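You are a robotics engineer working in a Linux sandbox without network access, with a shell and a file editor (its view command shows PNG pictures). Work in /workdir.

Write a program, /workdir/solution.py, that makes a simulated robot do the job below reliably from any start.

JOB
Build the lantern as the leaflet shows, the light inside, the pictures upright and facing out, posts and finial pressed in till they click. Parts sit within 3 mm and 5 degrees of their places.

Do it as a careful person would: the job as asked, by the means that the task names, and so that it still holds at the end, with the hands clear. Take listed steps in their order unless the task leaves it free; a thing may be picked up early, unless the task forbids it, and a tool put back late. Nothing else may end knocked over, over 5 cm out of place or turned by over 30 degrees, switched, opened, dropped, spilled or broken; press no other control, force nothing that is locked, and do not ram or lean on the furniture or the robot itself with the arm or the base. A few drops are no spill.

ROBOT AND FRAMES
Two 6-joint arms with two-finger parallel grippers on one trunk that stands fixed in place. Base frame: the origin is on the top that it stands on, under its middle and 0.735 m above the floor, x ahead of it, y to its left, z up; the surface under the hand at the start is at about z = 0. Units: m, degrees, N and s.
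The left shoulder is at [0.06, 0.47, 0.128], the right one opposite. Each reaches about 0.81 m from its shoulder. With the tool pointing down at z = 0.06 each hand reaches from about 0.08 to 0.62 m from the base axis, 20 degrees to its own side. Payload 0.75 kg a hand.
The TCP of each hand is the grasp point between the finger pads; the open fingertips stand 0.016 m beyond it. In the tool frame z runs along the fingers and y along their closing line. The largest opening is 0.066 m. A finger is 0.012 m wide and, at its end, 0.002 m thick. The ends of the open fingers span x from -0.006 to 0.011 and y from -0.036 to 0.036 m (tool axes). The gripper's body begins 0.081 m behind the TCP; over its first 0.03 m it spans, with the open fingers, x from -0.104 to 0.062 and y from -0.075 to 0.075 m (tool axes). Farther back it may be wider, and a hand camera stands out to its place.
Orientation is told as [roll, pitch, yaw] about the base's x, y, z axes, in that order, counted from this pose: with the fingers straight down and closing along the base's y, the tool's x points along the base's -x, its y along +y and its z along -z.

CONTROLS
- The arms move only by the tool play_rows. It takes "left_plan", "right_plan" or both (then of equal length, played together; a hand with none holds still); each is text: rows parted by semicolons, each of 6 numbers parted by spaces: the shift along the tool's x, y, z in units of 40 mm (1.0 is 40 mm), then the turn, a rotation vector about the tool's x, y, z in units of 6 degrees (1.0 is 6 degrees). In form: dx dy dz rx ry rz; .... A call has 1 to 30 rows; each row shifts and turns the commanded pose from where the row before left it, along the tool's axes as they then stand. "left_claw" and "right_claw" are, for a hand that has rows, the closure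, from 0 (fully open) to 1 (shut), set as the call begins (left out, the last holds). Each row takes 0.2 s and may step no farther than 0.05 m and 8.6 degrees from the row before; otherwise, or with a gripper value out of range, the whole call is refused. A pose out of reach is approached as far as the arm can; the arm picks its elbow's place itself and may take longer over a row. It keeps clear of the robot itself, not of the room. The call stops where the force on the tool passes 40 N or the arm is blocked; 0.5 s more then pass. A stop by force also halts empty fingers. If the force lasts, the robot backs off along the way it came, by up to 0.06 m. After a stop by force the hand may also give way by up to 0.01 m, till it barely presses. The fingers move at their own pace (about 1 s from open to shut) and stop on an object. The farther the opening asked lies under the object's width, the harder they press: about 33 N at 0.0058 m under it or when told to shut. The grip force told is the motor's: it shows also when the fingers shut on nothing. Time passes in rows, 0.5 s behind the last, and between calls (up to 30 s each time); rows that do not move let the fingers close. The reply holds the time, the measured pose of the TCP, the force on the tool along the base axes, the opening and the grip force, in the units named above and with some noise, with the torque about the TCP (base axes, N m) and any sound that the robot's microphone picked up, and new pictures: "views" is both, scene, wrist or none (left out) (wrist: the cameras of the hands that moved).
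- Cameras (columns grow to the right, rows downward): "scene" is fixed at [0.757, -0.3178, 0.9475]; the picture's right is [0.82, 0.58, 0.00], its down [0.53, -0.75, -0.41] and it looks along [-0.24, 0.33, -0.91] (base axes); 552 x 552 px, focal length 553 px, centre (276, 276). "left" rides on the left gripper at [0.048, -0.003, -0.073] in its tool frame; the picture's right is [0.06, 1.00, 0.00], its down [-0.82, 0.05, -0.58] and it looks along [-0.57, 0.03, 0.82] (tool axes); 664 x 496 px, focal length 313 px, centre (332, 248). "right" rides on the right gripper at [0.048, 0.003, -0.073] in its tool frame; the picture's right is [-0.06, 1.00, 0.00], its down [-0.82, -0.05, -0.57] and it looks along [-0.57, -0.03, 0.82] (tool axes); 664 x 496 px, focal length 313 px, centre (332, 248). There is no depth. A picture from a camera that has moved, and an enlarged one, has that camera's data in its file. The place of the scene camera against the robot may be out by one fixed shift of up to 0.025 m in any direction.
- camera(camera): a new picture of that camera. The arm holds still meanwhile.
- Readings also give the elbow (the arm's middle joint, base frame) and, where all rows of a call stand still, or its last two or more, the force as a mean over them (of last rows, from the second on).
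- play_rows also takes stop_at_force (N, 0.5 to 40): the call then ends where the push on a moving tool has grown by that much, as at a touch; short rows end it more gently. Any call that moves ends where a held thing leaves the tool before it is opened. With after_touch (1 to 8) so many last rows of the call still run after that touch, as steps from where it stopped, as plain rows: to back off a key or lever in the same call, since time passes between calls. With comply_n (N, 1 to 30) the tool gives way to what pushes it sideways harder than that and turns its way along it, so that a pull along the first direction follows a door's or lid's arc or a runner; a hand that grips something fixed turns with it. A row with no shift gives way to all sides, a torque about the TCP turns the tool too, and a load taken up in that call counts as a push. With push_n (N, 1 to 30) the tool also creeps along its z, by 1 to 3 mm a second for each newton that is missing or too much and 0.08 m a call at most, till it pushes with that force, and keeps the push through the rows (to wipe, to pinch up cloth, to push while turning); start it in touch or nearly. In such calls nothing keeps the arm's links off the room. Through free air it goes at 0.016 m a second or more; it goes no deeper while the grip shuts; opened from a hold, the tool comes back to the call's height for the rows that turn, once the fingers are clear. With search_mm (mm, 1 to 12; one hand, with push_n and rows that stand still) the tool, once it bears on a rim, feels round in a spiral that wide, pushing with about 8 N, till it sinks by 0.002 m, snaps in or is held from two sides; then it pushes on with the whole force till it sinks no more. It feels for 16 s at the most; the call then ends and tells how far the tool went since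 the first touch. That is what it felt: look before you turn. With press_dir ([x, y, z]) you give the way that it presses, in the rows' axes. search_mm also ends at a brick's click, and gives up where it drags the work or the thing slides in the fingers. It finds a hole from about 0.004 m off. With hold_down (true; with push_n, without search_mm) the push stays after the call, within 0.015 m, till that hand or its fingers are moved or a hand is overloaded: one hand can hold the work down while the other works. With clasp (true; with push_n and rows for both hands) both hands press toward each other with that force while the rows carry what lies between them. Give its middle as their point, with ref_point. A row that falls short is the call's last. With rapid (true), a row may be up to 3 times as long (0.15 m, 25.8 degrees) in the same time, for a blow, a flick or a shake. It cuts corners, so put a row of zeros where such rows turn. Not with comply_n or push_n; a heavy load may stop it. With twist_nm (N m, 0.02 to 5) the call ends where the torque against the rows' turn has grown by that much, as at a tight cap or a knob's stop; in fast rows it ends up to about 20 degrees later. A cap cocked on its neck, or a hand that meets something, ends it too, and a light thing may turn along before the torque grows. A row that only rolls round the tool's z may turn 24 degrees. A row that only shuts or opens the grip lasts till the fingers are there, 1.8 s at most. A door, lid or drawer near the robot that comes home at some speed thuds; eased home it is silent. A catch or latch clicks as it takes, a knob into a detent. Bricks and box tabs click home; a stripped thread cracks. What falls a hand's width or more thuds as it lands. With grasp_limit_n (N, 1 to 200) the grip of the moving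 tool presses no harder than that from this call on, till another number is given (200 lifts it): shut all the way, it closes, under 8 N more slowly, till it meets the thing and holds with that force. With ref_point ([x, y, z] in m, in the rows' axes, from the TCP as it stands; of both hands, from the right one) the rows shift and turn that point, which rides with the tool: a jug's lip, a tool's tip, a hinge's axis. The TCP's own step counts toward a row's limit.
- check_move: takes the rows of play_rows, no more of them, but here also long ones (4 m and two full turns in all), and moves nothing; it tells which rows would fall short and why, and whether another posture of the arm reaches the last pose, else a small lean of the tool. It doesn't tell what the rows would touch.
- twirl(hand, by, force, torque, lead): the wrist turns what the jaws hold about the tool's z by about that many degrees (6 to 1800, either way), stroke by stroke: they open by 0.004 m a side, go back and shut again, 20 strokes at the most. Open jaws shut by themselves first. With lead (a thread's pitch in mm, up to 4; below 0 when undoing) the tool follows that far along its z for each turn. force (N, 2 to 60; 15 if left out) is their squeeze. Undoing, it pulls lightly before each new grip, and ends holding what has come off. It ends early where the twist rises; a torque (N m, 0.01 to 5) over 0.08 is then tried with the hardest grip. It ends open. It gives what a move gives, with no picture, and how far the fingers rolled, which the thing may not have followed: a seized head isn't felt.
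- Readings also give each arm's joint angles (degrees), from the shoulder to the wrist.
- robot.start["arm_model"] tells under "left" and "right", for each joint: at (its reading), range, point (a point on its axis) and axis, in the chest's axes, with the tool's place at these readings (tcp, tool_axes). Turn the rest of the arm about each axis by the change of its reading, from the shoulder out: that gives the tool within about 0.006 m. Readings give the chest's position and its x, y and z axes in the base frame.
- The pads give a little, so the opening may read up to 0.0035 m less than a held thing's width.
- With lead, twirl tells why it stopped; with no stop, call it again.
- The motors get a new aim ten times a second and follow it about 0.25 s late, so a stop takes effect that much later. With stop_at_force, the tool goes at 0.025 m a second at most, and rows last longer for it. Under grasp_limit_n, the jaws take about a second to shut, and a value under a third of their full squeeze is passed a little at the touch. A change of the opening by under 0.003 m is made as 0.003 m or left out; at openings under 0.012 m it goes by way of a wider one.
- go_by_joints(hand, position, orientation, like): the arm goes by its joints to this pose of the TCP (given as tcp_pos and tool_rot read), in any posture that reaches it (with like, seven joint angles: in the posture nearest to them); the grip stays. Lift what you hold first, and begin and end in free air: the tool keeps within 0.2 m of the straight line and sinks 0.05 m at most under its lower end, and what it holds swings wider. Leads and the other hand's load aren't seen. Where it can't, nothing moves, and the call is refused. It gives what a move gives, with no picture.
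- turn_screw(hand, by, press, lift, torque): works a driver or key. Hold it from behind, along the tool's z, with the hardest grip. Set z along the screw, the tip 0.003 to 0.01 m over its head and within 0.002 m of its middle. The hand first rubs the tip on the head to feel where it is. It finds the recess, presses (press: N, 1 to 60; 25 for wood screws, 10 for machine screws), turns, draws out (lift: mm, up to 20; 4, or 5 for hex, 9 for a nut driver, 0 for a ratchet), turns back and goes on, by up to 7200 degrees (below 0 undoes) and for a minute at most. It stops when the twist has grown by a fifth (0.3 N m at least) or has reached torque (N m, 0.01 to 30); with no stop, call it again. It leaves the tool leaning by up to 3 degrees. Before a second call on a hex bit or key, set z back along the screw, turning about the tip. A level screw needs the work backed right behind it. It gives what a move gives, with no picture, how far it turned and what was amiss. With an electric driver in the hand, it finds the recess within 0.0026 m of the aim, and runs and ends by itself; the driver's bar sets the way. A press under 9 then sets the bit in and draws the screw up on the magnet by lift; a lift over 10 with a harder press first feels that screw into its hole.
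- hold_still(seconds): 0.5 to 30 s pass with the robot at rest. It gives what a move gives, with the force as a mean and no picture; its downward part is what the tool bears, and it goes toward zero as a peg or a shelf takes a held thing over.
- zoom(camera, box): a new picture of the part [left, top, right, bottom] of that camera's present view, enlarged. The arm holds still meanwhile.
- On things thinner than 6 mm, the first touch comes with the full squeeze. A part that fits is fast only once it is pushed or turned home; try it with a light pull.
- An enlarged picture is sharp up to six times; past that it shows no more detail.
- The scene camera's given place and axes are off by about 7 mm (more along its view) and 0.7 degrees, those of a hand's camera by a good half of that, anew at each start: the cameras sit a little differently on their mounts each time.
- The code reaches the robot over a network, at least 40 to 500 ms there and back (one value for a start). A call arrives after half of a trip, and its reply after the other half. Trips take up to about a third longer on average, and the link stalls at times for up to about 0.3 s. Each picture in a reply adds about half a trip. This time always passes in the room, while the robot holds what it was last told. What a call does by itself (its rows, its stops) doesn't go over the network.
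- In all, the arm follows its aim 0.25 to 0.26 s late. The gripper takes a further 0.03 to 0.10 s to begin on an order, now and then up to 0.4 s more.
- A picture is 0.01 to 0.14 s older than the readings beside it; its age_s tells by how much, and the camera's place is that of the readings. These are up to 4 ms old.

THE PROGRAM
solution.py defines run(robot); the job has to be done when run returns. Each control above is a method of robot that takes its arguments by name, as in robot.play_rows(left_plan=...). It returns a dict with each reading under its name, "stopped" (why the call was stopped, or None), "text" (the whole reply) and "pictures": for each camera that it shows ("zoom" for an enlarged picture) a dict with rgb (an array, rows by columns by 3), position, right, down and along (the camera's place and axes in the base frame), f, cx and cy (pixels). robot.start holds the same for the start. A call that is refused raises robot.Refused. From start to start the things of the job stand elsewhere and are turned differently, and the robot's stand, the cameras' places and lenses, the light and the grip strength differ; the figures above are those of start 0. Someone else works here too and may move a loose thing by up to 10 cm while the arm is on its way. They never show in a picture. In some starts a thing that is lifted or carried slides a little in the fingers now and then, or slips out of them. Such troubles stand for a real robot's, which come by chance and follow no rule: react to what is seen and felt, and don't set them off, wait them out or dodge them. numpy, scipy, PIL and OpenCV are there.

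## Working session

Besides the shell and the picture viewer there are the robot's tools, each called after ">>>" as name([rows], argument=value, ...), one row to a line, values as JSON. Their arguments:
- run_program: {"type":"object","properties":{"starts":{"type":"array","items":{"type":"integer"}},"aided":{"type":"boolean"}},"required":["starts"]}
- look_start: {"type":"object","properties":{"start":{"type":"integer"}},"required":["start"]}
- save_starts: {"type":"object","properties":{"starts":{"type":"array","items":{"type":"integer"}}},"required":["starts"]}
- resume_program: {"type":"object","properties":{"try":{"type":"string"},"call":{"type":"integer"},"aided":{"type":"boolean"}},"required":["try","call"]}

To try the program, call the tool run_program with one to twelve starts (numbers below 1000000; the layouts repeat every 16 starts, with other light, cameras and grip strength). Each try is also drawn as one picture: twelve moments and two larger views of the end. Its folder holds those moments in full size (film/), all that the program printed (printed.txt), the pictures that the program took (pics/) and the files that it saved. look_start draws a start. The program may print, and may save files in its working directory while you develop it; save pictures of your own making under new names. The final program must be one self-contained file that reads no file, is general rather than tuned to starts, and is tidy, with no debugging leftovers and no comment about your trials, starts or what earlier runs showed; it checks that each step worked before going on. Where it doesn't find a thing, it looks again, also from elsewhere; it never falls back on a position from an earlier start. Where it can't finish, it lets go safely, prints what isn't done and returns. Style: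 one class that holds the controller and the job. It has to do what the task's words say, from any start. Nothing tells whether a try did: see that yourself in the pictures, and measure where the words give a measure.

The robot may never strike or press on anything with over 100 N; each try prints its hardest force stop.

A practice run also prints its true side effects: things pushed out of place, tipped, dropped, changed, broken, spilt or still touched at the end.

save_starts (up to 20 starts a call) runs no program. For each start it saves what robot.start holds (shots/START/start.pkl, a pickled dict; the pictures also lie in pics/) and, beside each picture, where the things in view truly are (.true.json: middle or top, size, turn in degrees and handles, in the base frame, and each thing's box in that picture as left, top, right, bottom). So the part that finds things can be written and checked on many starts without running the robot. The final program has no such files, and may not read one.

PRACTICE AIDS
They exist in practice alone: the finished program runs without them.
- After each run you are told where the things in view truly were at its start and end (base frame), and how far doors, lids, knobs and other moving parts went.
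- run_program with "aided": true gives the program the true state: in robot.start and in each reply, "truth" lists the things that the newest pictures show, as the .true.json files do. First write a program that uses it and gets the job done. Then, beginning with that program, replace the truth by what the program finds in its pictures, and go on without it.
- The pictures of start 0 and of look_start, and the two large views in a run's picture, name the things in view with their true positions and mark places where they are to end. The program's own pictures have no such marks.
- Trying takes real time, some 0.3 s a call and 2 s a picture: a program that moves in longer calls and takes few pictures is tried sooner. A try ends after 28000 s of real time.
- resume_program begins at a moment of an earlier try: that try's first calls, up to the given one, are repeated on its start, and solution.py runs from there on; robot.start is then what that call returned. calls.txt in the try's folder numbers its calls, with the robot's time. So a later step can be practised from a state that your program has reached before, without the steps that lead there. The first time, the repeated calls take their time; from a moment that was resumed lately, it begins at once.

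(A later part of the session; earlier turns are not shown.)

```bash
cd /workdir && cat src/h_hand.py
```

```text
    # ------------------------------------------------------------ choosing how to hold a part

    def leaving(self, space, tool):
        """The cost and the shift by which the open hand comes and goes: along the fingers, or else straight up."""
        for extra, shift in ((0, -tool[:3, 2] * BACK), (1, Z * BACK)):
            cost = extra + 0.2 * sum(self.cost(space, shifted(tool, shift * share)) for share in (0.5, 1))
            if cost < np.inf:
                return cost, shift
        return np.inf, -tool[:3, 2] * BACK

    def visit_cost(self, space, tool, rise):
        """The cost of a tool pose with its ways in and out, empty and laden."""
        total = self.cost(space, tool)
        if total < np.inf:
            total += 0.7 * self.cost(space, shifted(tool, Z * rise))
        return total + self.leaving(space, tool)[0] if total < np.inf else total

    def space_round(self, arm, part, opening):
        """The room for a hand that opens or shuts round a part, the other arm aside."""
        space = self.space(arm, [part], part.width + opening, held=False, others=[])
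        space.balls = np.vstack([space.balls, *finger_pair(part.width)])
        return space

    def grips(self, part):
        """The grips of both hands in which nothing but the fingertips comes near the part."""
        boxes, balls = boxes_of([node(part.name, np.eye(4), boxes=part.boxes)]), hand_balls(part.width + OPENING)
        return [(arm, dislike, grip) for dislike, grip in GRIPS[part.name] for arm in self.arms
                if gaps(placed(grip, balls), boxes, table=False).min() > 0.5 * MM]

    def holds(self, part, at, opening, grips=None, rise=LIFT):
        """The ways to hold a part at a pose, best first; `grips` are (arm, cost so far, tool pose on the part)."""
        spaces = {arm.name: self.space_round(arm, part, opening) for arm in self.arms}
        alike = [at @ pose(rot=about_z(2 * np.pi * k / part.turns)) for k in range(part.turns)]
        found = []
        for arm, so_far, grip in sorted(self.grips(part) if grips is None else grips, key=lambda g: g[1]):
            if any(so_far > hold.cost + 4 for hold in found):
                break
            cost, turned = min(((self.visit_cost(spaces[arm.name], p @ grip, rise), p) for p in alike),
                               key=FIRST)
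            if cost < np.inf:
                found.append(SimpleNamespace(cost=cost + so_far, arm=arm, grip=grip, at=turned, then=None))
        return sorted(found, key=COST)

    def endings(self, part, seat, grips=None):
        """The ways to hold a part that bring it into a seat of the base."""
        short = SLIDE if part.name == "panel" else 0
        return self.holds(part, shifted(world(self.base) @ seat, Z * short), RELEASE, grips, part.entry + HOVER - short)

    def beginnings(self, part, onward=None):
        """The ways to hold a part where it is now, or those of them that are among the onward ones."""
        holder = self.holder(part)
        if holder:
            return [SimpleNamespace(cost=0, arm=holder, grip=inverse(part.at), at=world(part), then=None)]
        return self.holds(part, world(part), OPENING, onward and [(h.arm, h.cost, h.grip) for h in onward])

    def holder(self, part):
        return next((arm for arm in self.arms if arm.held is part), None)

    def stages(self, part):
        """Poses on free patches of the board, in which the part could be laid down to be gripped anew."""
        boxes, (tilt, height, *_) = self.space(self.arms[0], without=[part, self.board]).boxes, part.rests[0]
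        grid = itertools.product(np.arange(-0.11, 0.12, 0.03), np.arange(-0.26, 0.27, 0.03), [(height + 2) * MM])
        spots = apply(self.board.at, list(grid))
        room = gaps(np.c_[spots, np.zeros(len(spots))], boxes, table=False) - part.radius
        order = np.argsort(cdist(spots, [arm.shoulder for arm in self.arms]).min(axis=1) - 10 * np.minimum(room, 0.035))
        chosen = []
        for spot in spots[order][room[order] > 0.012]:
            if all(np.linalg.norm(spot - other) > 0.08 for other in chosen):
                chosen.append(spot)
        return [pose(spot, about_z(yaw * DEG) @ about_y(tilt * DEG)) @ pose(-part.middle)
                for spot in chosen[:8] for yaw in (ALL_ROUND if tilt else [0])]

    def by_stage(self, part, firsts, stages):
        """Holds that lay the part down at one of the stages, (pose, cost from there on); `then` is that pose."""
        ways = []
        for stage, onward in stages:
            for laid in self.holds(part, stage, RELEASE, [(h.arm, h.cost, h.grip) for h in firsts[:6]])[:1]:
                first = next(h for h in firsts if h.grip is laid.grip and h.arm is laid.arm)
                ways.append(SimpleNamespace(**vars(first) | dict(cost=laid.cost + onward + DETOUR, then=laid.at)))
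        return sorted(ways, key=COST)

    def rated(self, part, stages, endings):
        """The best few stages, each with the cost of bringing the part on from there."""
        grips = [(h.arm, h.cost, h.grip) for h in endings[:10]]
        rated = [(stage, hold.cost) for stage in stages for hold in self.holds(part, stage, OPENING, grips)[:1]]
        return sorted(rated, key=lambda pair: pair[1])[:24]

    def by_hand(self, part, firsts, onward):
        """Holds from which the other hand can take the part over in an onward hold; `then` is that hold."""
        balls, ways = hand_balls(part.width + OPENING), []
        taken = [(hold, placed(hold.grip, balls)) for hold in sorted(onward, key=COST)]
        for first in firsts:
            giver, best = placed(first.grip, balls), None
            for hold, taker in taken:
                if best and best[0] <= hold.cost:
                    break
                if hold.arm is not first.arm and first.grip[:3, 2] @ hold.grip[:3, 2] < 0.6:
                    apart = gap_between(giver, taker)
                    cost = hold.cost + 2 * np.clip(1 - (apart - 0.014) / 0.012, 0, 1) ** 2
                    if apart > 0.014 and not (best and best[0] <= cost):
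                        best = cost, hold
            if best:
                ways.append(SimpleNamespace(**vars(first) | dict(cost=first.cost + best[0] + DETOUR, then=best[1])))
        return sorted(ways, key=COST)

    def plan(self, part, seat):
        """The first hold of the best way to bring a part into a seat, or None."""
        endings, holder = self.endings(part, seat), self.holder(part)
        if holder:
            ways = self.endings(part, seat, [(holder, 0, inverse(part.at))])
        else:
            ways = self.beginnings(part, endings) if endings else []
        if not ways or ways[0].cost > (PLAIN + 2 * DETOUR if holder else PLAIN):
            firsts = self.beginnings(part)
            if part.name == "panel":
                anyhow = [SimpleNamespace(cost=cost, arm=arm, grip=grip) for arm, cost, grip in self.grips(part)[::3]]
                ways += self.by_hand(part, firsts, endings + self.by_hand(part, anyhow, endings))
            elif firsts:
                ways += self.by_stage(part, firsts, self.rated(part, self.stages(part), endings))
        return min(ways, key=COST, default=None)

    def meeting(self, giver, taker, grip):
        """A pose in the air at which one hand can take a part, in this grip, from the other."""
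        part, tries = giver.held, []
        grips = (giver, inverse(part.at)), (taker, grip)
        places = self.dice.uniform((0.36, -0.1, 0.18), (0.52, 0.1, 0.32), (6000, 3))
        for place, rot in zip(places, Rotation.random(len(places), random_state=0).as_matrix()):
            at = pose(place, rot) @ pose(-part.middle)
            qs = [joints_for(arm.shoulder, at @ on_part) for arm, on_part in grips]
            if all(in_range(q, 6 * DEG) for q in qs):
                rising = sum((1 + (at @ on_part)[2, 2]) ** 2 for _, on_part in grips)
                tries.append((sum(strain(q) + 0.5 * span(arm.q, q) for q, (arm, _) in zip(qs, grips)) + rising, at))
        for _, at in sorted(tries, key=FIRST)[:200]:
            poses = [(arm, at @ on_part @ pose(-Z * back)) for arm, on_part in grips for back in (0, BACK)]
            links = [self.filled(arm, tool)[-10:] for arm, tool in poses[::2]]
            costs = (self.cost(self.space(arm, others=[]), tool, 0.03, 0.04) for arm, tool in poses)
            if gap_between(*links) > 0.03 and all(cost < 3 for cost in costs):
                return at
        raise RuntimeError("the hands cannot meet")

    # ------------------------------------------------------------ taking and letting go

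    @staticmethod
    def hang(part, parent):
        part.at, part.parent = inverse(world(parent)) @ world(part), parent

    def reach_for(self, arm, part, grip):
        """Brings the open fingers round a part, by sight."""
        tool, giver = world(part) @ grip, self.holder(part)
        away = self.leaving(self.space_round(arm, part, OPENING), tool)[1]
        if not giver:
            self.make_way(arm, [tool, shifted(tool, away), shifted(tool, Z * LIFT)])
        self.travel(arm, shifted(tool, away), **self.opening(arm, part.width + OPENING))
        cameras, part.tracked = self.all_cameras() if giver else [arm.camera, self.scene], True
        strays = SLIDES if giver else LEANS if part.name == "panel" else STRAYS
        for share, doubts in ((0.35, strays), (0, [(0.7, 1), (2, 3)])):
            seen = self.sees(part, self.close_ups(part, cameras), doubts)
            if not giver and (not seen or np.linalg.norm((world(part) @ grip - tool)[:3, 3]) > 0.012):
                part.lost = not seen
                raise RuntimeError(f"the {part.name} is not where it was")
            self.glide(arm, shifted(world(part) @ grip, away * share))
        for _ in range(2):
            if np.linalg.norm((world(part) @ grip - arm.tool.at)[:3, 3]) > 1.3 * MM:
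                self.glide(arm, world(part) @ grip)

    @staticmethod
    def gripped(arm, part):
        return max(part.width - 5 * MM, 1 * MM) < arm.gap < part.width + 3 * MM

    def close_on(self, arm, part, grip):
        """Shuts the fingers, and hangs the part on the hand if they have stopped at its width."""
        self.rest(arm)
        self.claw(arm, 0)
        if not self.gripped(arm, part):
            self.withdraw(arm, part, OPENING)
            part.lost = part.parent is self.board
            raise RuntimeError(f"the fingers missed the {part.name}")
        self.hang(part, arm.tool)
        part.at = shifted(part.at, -Y * apply(part.at @ grip, PINCH)[1])
        arm.held = part

    def withdraw(self, arm, part, opening):
        self.claw(arm, part.width + opening)
        self.glide(arm, shifted(arm.tool.at, self.leaving(self.space_round(arm, part, opening), arm.tool.at)[1]))

    def feel_hold(self, arm):
        """Tells from the opening of the fingers whether the part is still between them."""
        part = arm.held
        if not self.gripped(arm, part):
            self.hang(part, self.board)
            arm.held, part.lost = None, True
        return not part.lost

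    def check_hold(self, arm, cameras, point=None):
        """Measures how a part lies in the hand; it may have slid, or slipped out."""
        part = arm.held
        views = self.close_ups(part, cameras, point)
        if not self.feel_hold(arm):
            raise RuntimeError(f"the {part.name} has left the hand")
        self.sees(part, views, SLIDES)

    def lift(self, arm):
        """Raises the held part till it is out of whatever it stood in."""
        balls, boxes, rise = placed(world(arm.held), part_balls(arm.held)), self.space(arm).boxes, LIFT
        while rise < 0.12 and gaps(balls + (0, 0, rise - 0.01, 0), boxes).min() < 0:
            rise += 0.01
        self.glide(arm, shifted(arm.tool.at, Z * rise), step=0.008)

    def take(self, arm, part, grip):
        self.reach_for(arm, part, grip)
        self.close_on(arm, part, grip)
        self.lift(arm)
        self.check_hold(arm, [arm.camera, self.scene])

    def let_go(self, arm, parent=None):
        part, arm.held = arm.held, None
        part.seated = parent is self.base
        if parent:
            self.hang(part, parent)
        self.rest(arm)
        self.withdraw(arm, part, RELEASE)

    def hand_over(self, giver, taker, grip):
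        part = giver.held
        tool = self.meeting(giver, taker, grip) @ inverse(part.at)
        self.make_way(giver, [tool])
        self.travel(giver, tool)
        self.rest(giver)
        self.check_hold(giver, [giver.camera, self.scene])
        self.reach_for(taker, part, grip)
        self.close_on(taker, part, grip)
        self.let_go(giver)
        self.check_hold(taker, self.all_cameras())

    def lay_down(self, arm, at):
        part = arm.held
        tool = at @ inverse(part.at)
        self.make_way(arm, [tool, tool @ pose(-Z * BACK), shifted(tool, Z * LIFT)])
        self.travel(arm, shifted(tool, Z * LIFT))
        for height, step in ((0.01, 0.012), (0, 0.004)):
            self.check_hold(arm, [arm.camera, self.scene])
            self.glide(arm, shifted(at, Z * height) @ inverse(part.at), step, free=height > 0)
        self.let_go(arm, self.board)

    def set_aside(self, arm, stages=()):
        """Lays what the hand holds at the best of these rated stages, or else on any free patch of the board."""
        part, holds = arm.held, self.beginnings(arm.held)
        ways = self.by_stage(part, holds, stages) or self.by_stage(part, holds, [(at, 0) for at in self.stages(part)])
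        if not ways:
            self.daring = min(self.daring + 2 * MM, DARING)
            raise RuntimeError(f"there is no room to put the {part.name} down")
        self.lay_down(arm, ways[0].then)

    def fetch(self, part, seat):
        """Gets the part into a hand that can bring it to the seat; returns that hand and the seat as turned for it."""
        for _ in range(6):
            hold, holder = self.plan(part, seat), self.holder(part)
            if hold is None:
                self.daring, part.lost = min(self.daring + 2 * MM, DARING), part.parent is self.board
                raise RuntimeError(f"no grip brings the {part.name} to its place")
            if not holder:
                self.take(hold.arm, part, inverse(world(part)) @ hold.at @ hold.grip)
            elif hold.then is None:
                return holder, pose(seat[:3, 3], world(self.base)[:3, :3].T @ hold.at[:3, :3])
            elif part.name == "panel":
                self.hand_over(holder, hold.then.arm, hold.then.grip)
            else:
                self.lay_down(holder, hold.then)
                self.review()
        raise RuntimeError(f"the {part.name} does not lie well in the hand")

    # ------------------------------------------------------------ setting a part in its seat

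    def tool_for(self, arm, at):
        """The tool pose that has the held part at a pose on the base."""
        return world(self.base) @ at @ inverse(arm.held.at)

    def off_seat(self, part, seat):
        """How far a part is from a pose on the base: shift and turn, in that pose's axes."""
        return step_between(np.eye(4), inverse(world(self.base) @ seat) @ world(part))

    def gauge(self, arm, at):
        """Looks at the foot of the held part with all cameras, and tells how far it is from a pose on the base."""
        self.check_hold(arm, self.all_cameras(), np.zeros(3))
        return self.off_seat(arm.held, at)

    def carry(self, arm, seat):
        """Carries the held part over its seat, with the other hand watching."""
        part = arm.held
        over, entering = (self.tool_for(arm, shifted(seat, Z * height)) for height in (part.entry + HOVER, part.entry))
        focus = apply(world(self.base), seat[:3, 3] + Z * part.entry)
        self.watch(self.other(arm), focus, [over, entering, entering @ pose(-Z * BACK)])
        self.travel(arm, over)
        self.gauge(arm, seat)

    def enter(self, arm, poses):
        """Rehearses the descent to the first of these poses on the base, then makes it and goes on through the rest."""
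        for rehearsal in range(5):
            self.land(arm, self.tool_for(arm, poses[0]))
            if np.linalg.norm(self.gauge(arm, poses[0]) * (1, 1, 0.3, 0.02, 0.02, 0.02)) < (0.5 + 0.4 * rehearsal) * MM:
                break
        self.base.cov = self.base.cov + doubt(self.base, *JOLT)
        self.land(arm, self.tool_for(arm, poses[0]), [self.tool_for(arm, at) for at in poses[1:]])

    def set_in(self, arm, seat):
        """Lowers the held part into its seat, and presses a post or the finial till it clicks."""
        part = arm.held
        self.enter(arm, [shifted(seat, Z * height) for height in np.arange(part.entry + 0.004, -0.002, -0.002)])
        for force in (2, 6, 12, 18):
            self.press(arm, [force])
            off = self.gauge(arm, seat)
            if not 3 * MM < off[2] < part.entry - 1.5 * MM or np.linalg.norm(off[:2]) > 1.5 * MM:
                break
        if not part.clicked and (off[2] > part.entry / 2 or np.linalg.norm(off[:2]) > 3 * MM):
            raise RuntimeError(f"the {part.name} caught on the rim")
        if part.name in CLICKING and not part.clicked:
            self.press(arm, range(12, part.push + 1, 4))
        self.let_go(arm, self.base)

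    def slide_in(self, arm, seat):
        """Sets one corner of a panel into a groove, leans on that post till the other is in, and lets it down."""
        part = arm.held
        side = np.sign(apply(inverse(part.at), -Z * HAND)[1])
        corner, poses = Y * side * PANEL_SIZE[1] / 2 * MM, []
        for depth, inward, slant in PANEL_ENTRY:
            at = pose(corner + Z * (part.entry - depth * MM) - Y * side * inward * MM, turn(-X * side * slant * DEG))
            poses.append(seat @ at @ pose(-corner))
        self.enter(arm, poses)
        off = self.gauge(arm, seat)
        if off[2] + abs(off[3]) * PANEL_SIZE[1] / 2 * MM > part.entry - 3 * MM or abs(off[0]) > 2 * MM:
            raise RuntimeError("the panel caught on a post")
        for height in (0.055, SLIDE):
            self.glide(arm, self.tool_for(arm, shifted(seat, Z * height)), step=0.005, free=False)
        self.let_go(arm, self.base)

    def inspect(self, part, seat):
        """Checks that a part which was let go in its seat sits there."""
        self.base.cov = self.base.cov + doubt(self.base, *JOLT)
        part.parent, part.at = self.base, seat
        seen = self.sees(part, self.close_ups(part, self.all_cameras()), SEATINGS)
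        off = self.off_seat(part, seat)
        sits = seen and np.linalg.norm(off[:3] * (1, 1, 0.5)) < 2.5 * MM and np.linalg.norm(off[3:5]) < 4 * DEG
        if not sits and not part.clicked:
            part.seated, part.lost = False, not seen
            raise RuntimeError(f"the {part.name} does not sit in its place")
        part.at = seat

    def press_home(self, part):
        """Takes a post by its pin or the finial by its ball, so that the fingers cannot slide down, and presses."""
        grips = [(arm, leaning(tilt), over_ledge(part.ledge, tilt))
                 for tilt in range(-90, 91, 10) for arm in self.arms]
        for hold in self.holds(part, world(part), OPENING, grips)[:1]:
            self.reach_for(hold.arm, part, inverse(world(part)) @ hold.at @ hold.grip)
            self.rest(hold.arm)
            try:
                self.claw(hold.arm, 0)
                self.press(hold.arm, (10, 20, 26, 31, 36, 44))
            finally:
                self.withdraw(hold.arm, part, RELEASE)

    def install(self, part, seat):
        """Brings a part into a seat of the base, and checks that it sits there."""
        self.fitting = part
        if part.lost or self.base.lost:
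            raise RuntimeError(f"the {part.name if part.lost else 'base'} is not to be found")
        if not part.seated:
            arm, seat = self.fetch(part, seat)
            self.carry(arm, seat)
            (self.slide_in if part.name == "panel" else self.set_in)(arm, seat)
        self.inspect(part, seat)
        if part.name in CLICKING and not part.clicked:
            self.press_home(part)
            self.inspect(part, seat)
            if not part.clicked:
                raise RuntimeError(f"the {part.name} has not clicked")
```

```bash
cd /workdir && cat src/j_job.py && cat zexp_drop.py && cat zexp.py && cat zdev.py | head -120
```

```text
    # ------------------------------------------------------------ the job

    def recover(self):
        """After a setback, gets the hands clear of everything."""
        self.shunned += [self.heading] if self.heading else []
        for arm in self.arms:
            if arm.held and arm.held.clicked:
                self.let_go(arm, self.base)
            elif arm.held and self.feel_hold(arm) and world(arm.held)[2, 3] < 0.18:
                self.lift(arm)
        for arm in self.arms:
            if not arm.held:
                self.park(arm)

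    def persist(self, step, *arguments):
        """Carries out a step, looking round before each try; tells whether it worked."""
        self.heading, self.shunned, self.daring = None, [], 0.0
        for attempt in range(TRIES):
            try:
                if attempt:
                    with contextlib.suppress(*SETBACKS):
                        self.recover()
                self.review()
                step(*arguments)
                return True
            except SETBACKS as setback:
                print(f"Setback: {setback}.")
        return False

    def survey(self):
        """Draws the arms back, and finds the kit, the hands and the loose parts."""
        for arm in self.arms:
            self.jump(arm, joints_for(arm.shoulder, shifted(arm.read, Z * 0.015)))
            self.drive(arm, arm.q + np.outer(eased(12), joints_for(arm.shoulder, self.parking(arm)) - arm.q))
            self.rest(arm)
            self.calibrate_camera(arm)
        if not any(self.find_kit() for _ in range(3)):
            raise RuntimeError("the kit is not to be seen")
        for panel in self.panels:
            self.face_panel(panel)
        views = self.scene_views()
        for part in (self.roof, self.puck, self.finial):
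            self.spot(part, views)
        with contextlib.suppress(*SETBACKS):
            self.find_hands()

    def steps(self):
        """The leaflet's steps: parts that are alike, and their seats on the base."""
        return [([self.puck], [pose(-Z * 10 * MM)]),
                (self.posts, [pose(np.r_[corner, 0] * MM) for corner in CORNERS]),
                (self.panels, [pose(rot=about_z(k * np.pi / 2)) @ pose(X * PITCH * MM) for k in range(4)]),
                ([self.roof], [pose(Z * POST_BODY * MM)]),
                ([self.finial], [pose(Z * (POST_BODY + ROOF_TOP + 0.7) * MM)])]

    def next_pair(self, parts, seats):
        """The number of the seat that is hardest to fill, and the part that suits it best."""
        if len(parts) == 1:
            return 0, parts[0]
        costs = np.array([[getattr(self.plan(part, seat), "cost", 99) for part in parts] for seat in seats])
        hardest = costs.min(axis=1).argmax()
        return hardest, parts[costs[hardest].argmin()]

    @contextlib.contextmanager
    def imagined(self, steps):
        """For a while, has the model as it will be after these steps."""
        kept = [(part, part.parent, part.at) for part in self.parts]
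        for parts, seats in steps:
            for part, seat in zip(parts, seats):
                part.parent, part.at = self.base, seat
        yield
        for part, parent, at in kept:
            part.parent, part.at = parent, at

    def keep_in_reach(self):
        """Moves the finial to a better place now, if the lantern would be in the way of taking it at the end."""
        *earlier, ((part,), (seat,)) = self.steps()
        if self.holder(part):
            self.set_aside(self.holder(part))
        if part.lost:
            return
        stages = self.stages(part)
        with self.imagined(earlier):
            later = getattr(self.plan(part, seat), "cost", np.inf)
            stages = [] if later < 2 * PLAIN else self.rated(part, stages, self.endings(part, seat))
        ways = self.by_stage(part, self.beginnings(part), stages) if stages else []
        if ways and ways[0].cost + 2 < later:
            arm = ways[0].arm
            self.take(arm, part, inverse(world(part)) @ ways[0].at @ ways[0].grip)
            self.set_aside(arm, stages)

    def assemble(self):
        self.survey()
        for parts, seats in self.steps():
            if parts[0].name in ("post", "roof"):
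                self.persist(self.keep_in_reach)
            while seats:
                number, part = self.next_pair([part for part in parts if not part.seated], seats)
                if not self.persist(self.install, part, seats.pop(number)) and not part.seated:
                    raise RuntimeError(f"the {part.name} could not be put in")

    def stand_clear(self):
        """Puts down whatever is still held, and draws both arms back."""
        for arm in self.arms:
            for _ in range(3):
                with contextlib.suppress(*SETBACKS):
                    self.recover()
                    if arm.held:
                        self.set_aside(arm)
                    self.park(arm)
                    break

    def fault(self, part):
        """What is amiss with a part at the end, if anything."""
        if not (part.seated and self.in_place(part)):
            return f"{part.name} not in place"
        if part.name in CLICKING and not part.clicked:
            return f"{part.name} not clicked"
        return None

    def build(self):
        """Does the job, and says how it ended."""
        try:
            self.assemble()
        except SETBACKS as failure:
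            print(f"Giving up: {failure}.")
        if self.things:
            self.stand_clear()
        faults = Counter(filter(None, map(self.fault, self.parts)))
        undone = ", ".join(f"{count} x {fault}" for fault, count in faults.items())
        print(f"Not done: {undone}." if undone else "The lantern is built.")


def run(robot):
    LanternBuilder(robot).build()
RESUME=None
for _n in 'travel watch spot study glide land press take reach_for let_go hand_over lay_down carry enter press_home recover set_aside keep_in_reach'.split(): wrap(_n)
import sys
_inst=B.install
def _install(self,part,seat):
    checkpoint(self,part.name); log('=========== INSTALL',part.name,short(seat)); return _inst(self,part,seat)
B.install=_install
_off=B.off_seat
def _off_seat(self,part,seat):
    r=_off(self,part,seat); who=sys._getframe(1).f_code.co_name
    if who=='gauge': who=sys._getframe(2).f_code.co_name
    log('   '+dict(enter='MISS',set_in='IN',slide_in='IN',inspect='SEATED').get(who,who),p6(r)); return r
B.off_seat=_off_seat
_gl=glance
def glance(views,bodies,item,wanted):
    r=_gl(views,bodies,item,wanted)
    if sys._getframe(1).f_code.co_name=='in_place' or r[1]<HIDDEN: log('glance',item.name,'%.2f/%d'%r)
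    return r
_lk=lock_on
def lock_on(views,bodies,item,wanted,ranges,enough=0.8):
    r=_lk(views,bodies,item,wanted,ranges,enough); lv=[k for k,c in enumerate(ranges) if c is item.cov][0]
    if lv: log('   WIDE',item.name,lv,'%.2f'%r)
    return r
def a_face(self,r,pre,panel): log('FACE',ppose(panel.at))
wrap('face_panel',a_face)
def a_plan(self,r,pre,part,seat):
    if sys._getframe(2).f_code.co_name in('fetch','keep_in_reach'): log('  plan',part.name,r and '%s %.1f %s'%(r.arm.name,r.cost,'' if r.then is None else 'relay'))
wrap('plan',a_plan)
def main(self): self.build()
# forced drops, to test the recovery
_S=int(os.getcwd().split('start')[-1]); _MODE=[('post',1,'lift'),('post',3,'over'),('puck',1,'lift'),('finial',9,'lift'),('panel',2,'lift'),('finial',9,'over')][_S%6]; _DONE=[0]
def _drop(self,arm,when):
    part=arm.held
    if _DONE[0] or part is None or part.name!=_MODE[0] or when!=_MODE[2]: return
    if part.name=='finial' and not self.roof.seated: return
    if part.name in('post','panel') and sum(p.seated for p in self.parts if p.name==part.name)+1<_MODE[1]: return
    _DONE[0]=1; log('DROP',part.name,when); builtins.print('DROP',part.name,when)
    self.claw(arm,part.width+.012); self.play(arm,[arm.aim]*3); self.claw(arm,0)
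_lift=B.lift
def _l(self,arm): _lift(self,arm); _drop(self,arm,'lift')
B.lift=_l
_gauge=B.gauge
def _g(self,arm,at): _drop(self,arm,'over'); return _gauge(self,arm,at)
B.gauge=_g
RESUME=None
for _n in 'travel watch spot study glide land press take reach_for let_go hand_over lay_down carry enter press_home recover set_aside keep_in_reach'.split(): wrap(_n)
import sys
_inst=B.install
def _install(self,part,seat):
    checkpoint(self,part.name); log('=========== INSTALL',part.name,short(seat)); return _inst(self,part,seat)
B.install=_install
_off=B.off_seat
def _off_seat(self,part,seat):
    r=_off(self,part,seat); who=sys._getframe(1).f_code.co_name
    if who=='gauge': who=sys._getframe(2).f_code.co_name
    log('   '+dict(enter='MISS',set_in='IN',slide_in='IN',inspect='SEATED').get(who,who),p6(r)); return r
B.off_seat=_off_seat
_gl=glance
def glance(views,bodies,item,wanted):
    r=_gl(views,bodies,item,wanted)
    if sys._getframe(1).f_code.co_name=='in_place' or r[1]<HIDDEN: log('glance',item.name,'%.2f/%d'%r)
    return r
_lk=lock_on
def lock_on(views,bodies,item,wanted,ranges,enough=0.8):
    r=_lk(views,bodies,item,wanted,ranges,enough); lv=[k for k,c in enumerate(ranges) if c is item.cov][0]
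    if lv: log('   WIDE',item.name,lv,'%.2f'%r)
    return r
def a_face(self,r,pre,panel): log('FACE',ppose(panel.at))
wrap('face_panel',a_face)
def a_plan(self,r,pre,part,seat):
    if sys._getframe(2).f_code.co_name in('fetch','keep_in_reach'): log('  plan',part.name,r and '%s %.1f %s'%(r.arm.name,r.cost,'' if r.then is None else 'relay'))
wrap('plan',a_plan)
def main(self): self.build()


# ================= development hooks (not part of the final program) =================
import os, pickle, time, builtins, traceback
exec(open('/workdir/dev.py').read())
_LOG = open('log.txt', 'w'); _N = [0]; _T0 = time.time(); _SELF = [None]; _CALLS = [0]
def log(*a):
    _LOG.write('[%d t%.0f] ' % (_CALLS[0], _SELF[0].state.get('time_s', 0) if _SELF[0] else 0) + ' '.join(str(x) for x in a) + '\n'); _LOG.flush()
def print(*a):
    log('PRINT', *a); builtins.print(*a)
def p6(d): return '(%.1f %.1f %.1f | %.1f %.1f %.1f)' % (*(d[:3] / MM), *(d[3:] / DEG))
def ppose(T): return '[%.1f %.1f %.1f | z %.2f %.2f %.2f y %.2f %.2f %.2f]' % (*(T[:3, 3] / MM), *T[:3, 2], *T[:3, 1])
def short(x):
    if isinstance(x, SimpleNamespace): return getattr(x, 'name', 'ns')
    if isinstance(x, np.ndarray) and x.shape == (4, 4): return ppose(x)
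    if isinstance(x, (list, tuple)): return '[' + ','.join(short(v) for v in x[:4]) + ']'
    if isinstance(x, float): return '%.4g' % x
    if isinstance(x, np.ndarray): return str((x * 1000).round(1)) if x.size < 7 else 'arr'
    return str(x)
B = LanternBuilder
def wrap(name, after=None):
    f = getattr(B, name, None)
    if f is None: return
    def g(self, *a, **k):
        _SELF[0] = self
        if after is None: log('>', name, *[short(x) for x in a], *['%s=%s' % (n, short(v)) for n, v in k.items()])
        pre = {id(x): x.at.copy() for x in [m.tool for m in self.arms] + [self.scene] + self.things}
        r = f(self, *a, **k)
        if after: after(self, r, pre, *a, **k)
        elif r is not None: log('<', name, short(r))
        return r
    setattr(B, name, g)
def save_ov(r, tag):
    os.makedirs('ov', exist_ok=True); _N[0] += 1
    for k in range(len(r.scans)):
        cv2.imwrite('ov/%03d_%d_%s_%s.jpg' % (_N[0], k, r.scans[k].view.camera.name, tag), overlay(r, k), [cv2.IMWRITE_JPEG_QUALITY, 85])
    return _N[0]
def a_measure(self, r, pre, views, *a, **k):
    n = save_ov(r, 'm')
    log('measure #%d' % n, ' '.join('%s:%.2f/%d' % (v.camera.name, *support(r, self.things, v)) for v in views), 'lantern %.2f/%d' % support(r, self.family(self.base)))
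    for f in r.free:
        d = step_between(pre.get(id(f), f.at), f.at)
        if np.abs(d).max() > 1e-5 and (f is not self.scene or np.abs(d).max() > 1e-3):
            log('    ', f.name, 'moved', p6(d), 'sd', p6(np.sqrt(np.diag(f.cov))), *(['sup %.2f/%d' % support(r, [f]), ppose(world(f))] if f.mesh else []))
def a_call(self, r, pre, control, **k):
    _CALLS[0] += 1
    extra = {n: v for n, v in r.items() if n not in self.robot.start and n not in ('pictures', 'taken') and 'mean force' not in n and 'joints allow' not in n and 'of its own' not in n and 'stops so far' not in n}
    if r.get('stopped') or extra or 'reach' in r['text']: log('CALL', control, r.get('stopped'), extra, [l for l in r['text'].split('\n') if 'reach' in l])
def a_drive(self, r, pre, arm, path, *a, **k):
    log('  drive', arm.name, len(path), 'rows; miss deg', ((arm.q - path[-1]) / DEG).round(2), 'mm', ((chain(arm.shoulder, arm.q)[0] - chain(arm.shoulder, path[-1])[0])[:3, 3] / MM).round(1), 'q', (arm.q / DEG).round(0), 'F', arm.force)
def a_settle(self, r, pre, arm, tool, point=PINCH, *a, **k):
    log('  settled', arm.name, p6(step_between(tool @ pose(point), arm.tool.at @ pose(point))))
def a_recognise(self, r, pre, part, place, views):
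    q = fit(views, [b for b in self.bodies() if not rides_on(b, part)] + self.family(part), [(part, part.at, spread(.01, .01))], (6,))
    log('recognise #%d' % save_ov(q, part.name), part.name, len(views), place.round(3), '%.2f' % r, ppose(world(part)))
def a_claw(self, r, pre, arm, gap, **k): log('  claw', arm.name, '%.1f -> %.1f' % (gap / MM, arm.gap / MM), self.state[arm.name + '_finger_force'])
for _n, _a in dict(measure=a_measure, call=a_call, drive=a_drive, recognise=a_recognise, claw=a_claw).items(): wrap(_n, _a)
exec(open('/workdir/zexp.py').read())
def checkpoint(self, tag):
    os.makedirs('ck', exist_ok=True)
    pickle.dump(({**{k: v for k, v in vars(self).items() if k != 'robot'}, 'state': {k: v for k, v in self.state.items() if k != 'pictures'}}, _N[0]), open('ck/%d.pkl' % _CALLS[0], 'wb')); log('CHECKPOINT', tag, _CALLS[0])
def run(robot):
    self = B.__new__(B) if RESUME else B(robot); _SELF[0] = self
    try:
        if RESUME:
            self.robot = robot; self.state = dict(robot.start); log('resumed', list(robot.start))
            state, _N[0] = pickle.load(open('/workdir/runs/%s/ck/%d.pkl' % RESUME, 'rb')); vars(self).update(state); self.state.update(robot.start); _CALLS[0] = RESUME[1]; self.sense()
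        main(self)
    except Exception:
        log(traceback.format_exc()); print(traceback.format_exc().strip().split('\n')[-1])
    pickle.dump([(a.shoulder, a.sights, a.rests) for a in self.arms], open('arms.pkl', 'wb'))
    print('real %.0f s, cpu %.0f s' % (time.time() - _T0, time.process_time()))
```

```bash
cd /workdir && cat src/d_vision.py
```

```text
# ---------------------------------------------------------------- fitting models to pictures

NEAR = 0.01
# The share of its outline that shows a thing to be where it was expected, and where it was not.
FOUND, SURE = 0.55, 0.65
# With fewer edge samples than this, a thing counts as hidden.
HIDDEN = 12
#                 green hole white grey black board wood gold other
BRIGHTNESS = np.array([3, 0, 7, 6, 1, 3, 5, 4, 3])


def hues(rgb):
    """How green, golden and wood-coloured each colour is, from 0 to 1."""
    r, g, b = rgb[..., 0], rgb[..., 1], rgb[..., 2]
    green = np.clip(((g - np.maximum(r, b)) / (g + 12) - 0.08) / 0.1, 0, 1)
    warm = (r - b) / (r + 12)
    return green, np.clip((warm - 0.5) / 0.14, 0, 1), np.clip((warm - 0.24) / 0.1, 0, 1)


def view_of(picture, camera):
    rgb = cv2.GaussianBlur(picture["rgb"].astype(np.float32), (0, 0), 0.8)
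    return SimpleNamespace(camera=camera, rgb=rgb, f=picture["f"], size=rgb.shape[1::-1],
                           centre=np.array([picture["cx"], picture["cy"]]) - 0.5)


def pixels(view, local):
    return view.centre + view.f * local[..., :2] / np.maximum(local[..., 2:], NEAR / 2)


def project(view, points):
    return pixels(view, apply(inverse(world(view.camera)), points))


def frustum(view):
    """Planes (a, b, c, d) in the camera's frame that are positive inside the picture."""
    (cx, cy), (w, h), f = view.centre, view.size, view.f
    return np.array([(0, 0, 1, -NEAR), (f, 0, cx + 2, 0), (-f, 0, w + 1 - cx, 0),
                     (0, f, cy + 2, 0), (0, -f, h + 1 - cy, 0)])


def clipped(loop, planes):
    for plane in planes:
        level = loop @ plane[:3] + plane[3]
        if len(loop) == 0 or level.min() >= 0:
            continue
        kept = []
        for i in range(len(loop)):
            if (level[i - 1] < 0) != (level[i] < 0):
                kept.append(loop[i - 1] + (loop[i] - loop[i - 1]) * level[i - 1] / (level[i - 1] - level[i]))
            if level[i] >= 0:
                kept.append(loop[i])
        loop = np.array(kept).reshape(-1, 3)
    return loop


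def render(view, bodies):
    """Which face of which body each pixel shows. The last face stands for the background."""
    w, h = view.size
    nearness = np.zeros((h, w), np.float32)
    shown = np.full((h, w), -1, np.int32)
    us = ((np.arange(w) - view.centre[0]) / view.f).astype(np.float32)
    vs = ((np.arange(h) - view.centre[1]) / view.f).astype(np.float32)[:, None]
    eye, bounds = inverse(world(view.camera)), frustum(view)
    table, seen = [], []
    for number, body in enumerate(bodies):
        mesh, at = body.mesh, eye @ world(body)
        corners = apply(at, mesh.corners)
        outside = corners @ bounds[:, :3].T + bounds[:, 3] < 0
        if outside.all(axis=0).any():
            continue
        normals = mesh.normals @ at[:3, :3].T
        offsets = (normals * apply(at, mesh.anchors)).sum(axis=1)
        seen.append((number, corners, offsets < 0))
        spots, astray = pixels(view, corners), outside.any(axis=1)
        for face in np.flatnonzero(offsets < -1e-6):
            ids = mesh.loops[face]
            if astray[ids[0]].any():
                if outside[ids[0]].all(axis=0).any():
                    continue
                loops = [pixels(view, clipped(corners[i], bounds)) for i in ids]
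                loops = [loop for loop in loops if len(loop) > 2]
                if not loops:
                    continue
            else:
                loops = [spots[i] for i in ids]
            x0, y0 = np.maximum(loops[0].min(axis=0), 0).astype(int)
            x1, y1 = np.minimum(loops[0].max(axis=0) + 2, (w, h)).astype(int)
            if x1 <= x0 or y1 <= y0:
                continue
            mask = np.zeros((y1 - y0, x1 - x0), np.uint8)
            cv2.fillPoly(mask, [((loop - (x0, y0)) * 16).astype(np.int32) for loop in loops], 1, shift=4)
            plane = (normals[face] / offsets[face]).astype(np.float32)
            near = plane[0] * us[x0:x1] + plane[2] + plane[1] * vs[y0:y1]
            near = np.minimum(near, 1 / max(corners[ids[0], 2].min(), NEAR))
            front = (mask > 0) & (near > nearness[y0:y1, x0:x1])
            nearness[y0:y1, x0:x1][front] = near[front]
            shown[y0:y1, x0:x1][front] = len(table)
            table.append((number, mesh.tones[face], *plane))
    table = np.array(table + [(-1, OTHER, 0, 0, 1e-3)])
    return SimpleNamespace(face=shown, body=table[:, 0].astype(int), tone=table[:, 1].astype(int),
                           plane=table[:, 2:], seen=seen)


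def edge_samples(view, bodies, gap=7):
    """Points on the model edges that should show, with the tones on their two sides."""
    drawn, bounds, parts = render(view, bodies), frustum(view), []
    for number, corners, front in drawn.seen:
        mesh = bodies[number].mesh
        if not bodies[number].tracked:
            continue
        facing = front[mesh.pairs].sum(axis=1)
        ids = np.flatnonzero((facing == 1) | ((facing == 2) & mesh.sharp))
        a, b = corners[mesh.edges[ids, 0]], corners[mesh.edges[ids, 1]]
        la, lb = (c @ bounds[:, :3].T + bounds[:, 3] for c in (a, b))
        cut = la / np.where(la == lb, 1, la - lb)
        t0, t1 = np.where(la < 0, cut, 0).max(axis=1), np.where(lb < 0, cut, 1).min(axis=1)
        inside = (t1 > t0) & ~((la < 0) & (lb < 0)).any(axis=1)
        ids, a, b, t0, t1 = (v[inside] for v in (ids, a, b, t0, t1))
        first, last = a + (b - a) * t0[:, None], a + (b - a) * t1[:, None]
        run = pixels(view, last) - pixels(view, first)
        length = np.linalg.norm(run, axis=1)
        count = np.where(length > 1.5, np.clip(np.round(length / gap), 1, 40), 0).astype(int)
        of = np.repeat(np.arange(len(ids)), count)
        share = (np.arange(len(of)) - np.repeat(np.cumsum(count) - count, count) + 0.5) / count[of]
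        share = share * first[of, 2] / (share * first[of, 2] + (1 - share) * last[of, 2])
        parts.append((np.full(len(of), number), ids[of], t0[of] + share * (t1 - t0)[of],
                      first[of] + share[:, None] * (last - first)[of],
                      run[of][:, ::-1] * (1, -1) / length[of, None], np.minimum(length / gap, 1)[of]))
    if not parts:
        return None
    body, edge, share, local, normal, weight = (np.concatenate(v) for v in zip(*parts))
    spot = pixels(view, local)
    keep = ((spot > 4) & (spot < np.array(view.size) - 5)).all(axis=1)

    def face_at(offset):
        u, v = np.clip(np.round(spot + offset * normal), 0, np.array(view.size) - 1).astype(int).T
        return drawn.face[v, u]

    faces = np.c_[face_at(-2), face_at(2)]
    owner, tone, planes = drawn.body[faces], drawn.tone[faces], drawn.plane[faces]
    depth = local[:, 2:] / np.maximum((planes * local[:, None]).sum(axis=2), 1e-6)
    own = owner == body[:, None]
    ahead = local[:, 2:] - depth
    keep &= own.any(axis=1) & (ahead < np.where(own, 4 * MM, 1.5 * MM)).all(axis=1)
    keep &= (own & (np.abs(ahead) < 4 * MM)).any(axis=1)
    bend = (planes[:, 0] * planes[:, 1]).sum(axis=1) / np.linalg.norm(planes, axis=2).prod(axis=1)
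    alike = tone[:, 0] == tone[:, 1]
    keep &= ~alike | (bend < 0.85) | (np.abs(ahead).max(axis=1) > 5 * MM)
    keep &= ~(alike & np.isin(tone[:, 0], (HOLE, BLACK, GOLD, WOOD)))
    masked = np.array([not b.tracked and b.masks for b in bodies] + [False])
    for offset in (-7, 7):
        near = face_at(offset)
        keep &= ~(masked[drawn.body[near]] & ((drawn.plane[near] * local).sum(axis=1) > 1))
    if not keep.any():
        return None
    point = apply(world(view.camera), local)
    for number in np.unique(body):
        point[body == number] = apply(inverse(world(bodies[number])), point[body == number])
    return SimpleNamespace(view=view, bodies=bodies, body=body[keep], edge=edge[keep], share=share[keep],
                           point=point[keep], spot=spot[keep], normal=normal[keep], tone=tone[keep],
                           weight=(weight * np.where(alike, 0.4, 1))[keep], scale=view.f / local[keep, 2])


def scan(found, reach):
    """Scores, along each sample's normal, how much the picture looks like its edge."""
    steps = np.arange(-reach - 3, reach + 4, dtype=np.float32)
    along = found.normal[:, ::-1] * (1, -1)
    colour = 0
    for side in (-1.5, 0, 1.5):
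        grid = ((found.spot + side * along)[:, None] + steps[:, None] * found.normal[:, None]).astype(np.float32)
        colour = colour + cv2.remap(found.view.rgb, grid[..., 0], grid[..., 1], cv2.INTER_LINEAR,
                                    borderMode=cv2.BORDER_REPLICATE) / 3
    slope = np.linalg.norm(colour[:, 2:] - colour[:, :-2], axis=2)
    low, mid, high = slope[:, 1:-3], slope[:, 2:-2], slope[:, 3:-1]
    peak = (mid >= low) & (mid > high)
    found.offset = steps[3:-3] + np.where(peak, (high - low) / np.maximum(2 * (2 * mid - low - high), 1e-6), 0)
    green, gold, wood = hues(colour)
    light, plain = colour.mean(axis=2), (1 - green) * (1 - wood)
    dark = np.clip((75 - light) / 25, 0, 1)
    match = np.stack([np.maximum(green, np.clip((22 - light) / 10, 0, 1)), np.clip((110 - light) / 25, 0, 1),
                      np.maximum(plain, 0.5 * (1 - green) * (1 - gold)), plain,
                      np.maximum(plain * np.clip((125 - light) / 25, 0, 1), dark * (1 - green)), plain,
                      np.maximum(wood * (1 - 0.6 * gold), 0.3 * plain), np.maximum(gold, 0.5 * wood), 1 + 0 * plain])
    rows = np.arange(len(light))
    (a, b), before, after = found.tone.T, slice(None, -6), slice(6, None)
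    score = peak * mid / (mid + 0.12 * light[:, 3:-3] + 4) * (mid > 3.5)
    score = score * match[a, rows, before] * match[b, rows, after]
    for this, other, part in ((a, b, before), (b, a, after)):
        vague = (this == OTHER) & np.isin(other, (GREEN, GOLD))
        score[vague] *= 1 - 0.8 * match[other, rows, part][vague]
    calm = np.minimum(*(ndimage.correlate1d(slope, np.r_[np.ones(4), np.zeros(9)][::way] / 4, mode="nearest")
                        for way in (1, -1)))[:, 2:-2]
    pale = (found.tone.min(axis=1) == WHITE) & (found.tone.max(axis=1) == OTHER)
    score[pale] *= np.clip(mid / (calm + 1e-3) - 2.5, 0, 1)[pale]
    rise = (BRIGHTNESS[b] - BRIGHTNESS[a]) * ((found.tone != OTHER).all(axis=1) | (found.tone == BLACK).any(axis=1))
    coloured = np.isin(found.tone, (GREEN, GOLD, WOOD)).any(axis=1) & ~(found.tone == HOLE).any(axis=1)
    wrong = (light[:, after] - light[:, before]) * rise[:, None] < 0
    penalty = np.where(coloured, 1, np.where((found.tone == WHITE).any(axis=1), 0.5, 0.1))
    found.score = (score * np.where(wrong, penalty[:, None], 1)).astype(np.float32)
    return found


def linearised(found, free):
    """How far each sample has moved along its normal, and how the free frames would move it."""
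    view, points = found.view, np.empty_like(found.point)
    signs = np.zeros((len(points), len(free)))
    for number in np.unique(found.body):
        body, mine = found.bodies[number], found.body == number
        points[mine] = apply(world(body), found.point[mine])
        signs[mine] = [int(rides_on(body, item)) - int(rides_on(view.camera, item)) for item in free]
    camera = world(view.camera)
    local = apply(inverse(camera), points)
    moved = ((pixels(view, local) - found.spot) * found.normal).sum(axis=1)
    pull = np.c_[found.normal, -(found.normal * local[:, :2]).sum(axis=1) / local[:, 2]]
    pull = (pull * view.f / local[:, 2:]) @ camera[:3, :3].T
    columns = []
    for k, item in enumerate(free):
        axes = np.eye(3) if item.parent is None else world(item.parent)[:3, :3]
        lever = np.cross(points - world(item)[:3, 3], pull)
        columns.append(signs[:, k:k + 1] * np.c_[pull @ axes, lever @ axes])
    return moved, np.hstack(columns)


def coarse(views, bodies, item, cov, seed=0, most=110):
    """Searches the uncertain range of one frame for the pose at which most edges agree."""
    root, dice, tables = np.linalg.cholesky(cov), np.random.default_rng(seed), []
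    for view in views:
        found = edge_samples(view, bodies, gap=10)
        if found is None:
            continue
        rates = linearised(found, [item])[1] @ root
        sway = np.linalg.norm(rates, axis=1)
        use = (sway > 1e-6) & ((found.tone[:, 0] != found.tone[:, 1]) | (found.tone[:, 0] == WHITE))
        if use.any():
            reach = int(np.clip(3 * np.percentile(sway[use], 90), 8, most))
            score = np.pad(scan(found, reach).score[use], ((0, 0), (most - reach + 12,) * 2))
            tables.append((rates[use], score * found.weight[use, None], np.maximum(found.scale[use] * MM / 4, 1)))
    if not tables:
        return
    rates, score, coarseness = (np.concatenate(v) for v in zip(*tables))
    pick = dice.permutation(len(rates))[:500]
    rates, score = rates[pick].astype(np.float32), score[pick]
    sway, rows = np.sqrt((rates ** 2).sum(axis=1).mean()), np.arange(len(pick))[:, None]
    best, size, count = np.zeros((1, 6)), 1.3, 4000
    while True:
        blur = max(1.5, 0.22 * sway * size)
        soft = np.zeros_like(score)
        for width, share in ((blur * 1.6, 0.35), (blur, 0.35), (blur * 0.5, 0.3)):
            soft += share * ndimage.maximum_filter1d(score, 2 * int(width) + 1, axis=1)
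        tries = np.vstack([best, best[dice.integers(len(best), size=count)] + size * dice.normal(size=(count, 6))])
        columns = np.clip(rates @ tries.T.astype(np.float32) + most + 12.5, 0, score.shape[1] - 1).astype(np.int16)
        merit = soft[rows, columns].sum(axis=0)
        merit = merit / max(merit.max(), 1e-6) - 0.003 * (tries ** 2).sum(axis=1)
        best = tries[np.argsort(-merit)[:25]]
        if blur <= 1.5:
            break
        size, count = size * 0.5, 2000
    item.at = nudged(item.at, root @ best[0])


def fit(views, bodies, priors, reaches=(12, 6)):
    """Moves the frames in priors, a list of (frame, expected pose, covariance), onto the pictures."""
    free = [item for item, _, _ in priors]
    stiff = np.zeros((6 * len(free),) * 2)
    for k, (_, _, cov) in enumerate(priors):
        stiff[6 * k:6 * k + 6, 6 * k:6 * k + 6] = np.linalg.inv(cov)
    normal, scans = stiff, []
    for reach in reaches:
        scans = [scan(s, reach + 2) for s in (edge_samples(view, bodies) for view in views) if s is not None]
        for width in np.geomspace(reach / 2, max(1.0, reach / 6), 6):
            normal = stiff.copy()
            pull = stiff @ np.concatenate([step_between(item.at, mean) for item, mean, _ in priors])
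            for found in scans:
                moved, rates = linearised(found, free)
                slack = np.hypot(width, 0.15 * MM * found.scale)
                miss = found.offset - moved[:, None]
                merit = found.score / (1 + (miss / slack[:, None]) ** 2) ** 2
                rows, best = np.arange(len(miss)), merit.argmax(axis=1)
                found.miss, found.merit = miss[rows, best], merit[rows, best]
                close = np.abs(found.miss) < np.hypot(1.6, 0.45 * MM * found.scale)
                found.hit = close & (found.score[rows, best] > 0.12)
                weight = found.weight * found.merit / (1 + (0.3 * MM * found.scale) ** 2)
                normal += rates.T @ (rates * weight[:, None])
                pull += rates.T @ (weight * found.miss)
            for item, step in zip(free, np.linalg.solve(normal, pull).reshape(-1, 6)):
                item.at = nudged(item.at, step)
    return SimpleNamespace(scans=scans, free=free, cov=np.linalg.inv(normal))


def support(result, wanted, view=None):
    """The share of the wanted bodies' outline that the pictures bear out, and its length."""
    hits = total = 0.0
    for found in result.scans:
        if view is None or found.view is view:
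            mine = np.array([any(b is w for w in wanted) for b in found.bodies])[found.body]
            mine &= found.tone[:, 0] != found.tone[:, 1]
            hits += found.weight[mine & found.hit].sum()
            total += found.weight[mine].sum()
    return hits / max(total, 1e-6), total


def evidence(share, length):
    """About the log odds that something is where a fit has it, from its support."""
    return 0.4 * length * (share - FOUND)


def glance(views, bodies, item, wanted):
    """The support for the wanted bodies about where they are; nothing is moved."""
    expected = item.at
    result = fit(views, bodies, [(item, expected, spread(1, 1))])
    item.at = expected
    return support(result, wanted)


def widening(cov):
    return [cov, 3 * cov, 6 * cov]


def lock_on(views, bodies, item, wanted, ranges, enough=0.8):
    """Searches ever wider ranges, given as covariances, for one frame till the views bear the wanted bodies out."""
    expected, tries = item.at, []
    for (level, cov), afresh in itertools.product(enumerate(ranges), (True, False)):
        item.at = expected if afresh else max(tries, key=FIRST)[2]
        coarse(views, bodies, item, cov if afresh else cov / 2, seed=len(tries))
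        share, length = support(fit(views, bodies, [(item, expected, 2 * cov)], (8,)), wanted)
        off = step_between(expected, item.at)
        tries.append((evidence(share, length) - 2 * level - off @ np.linalg.solve(cov, off) / 2, share, item.at, cov))
        if share > enough and length > 15:
            break
    _, share, item.at, item.cov = max(tries, key=FIRST)
    return share
```

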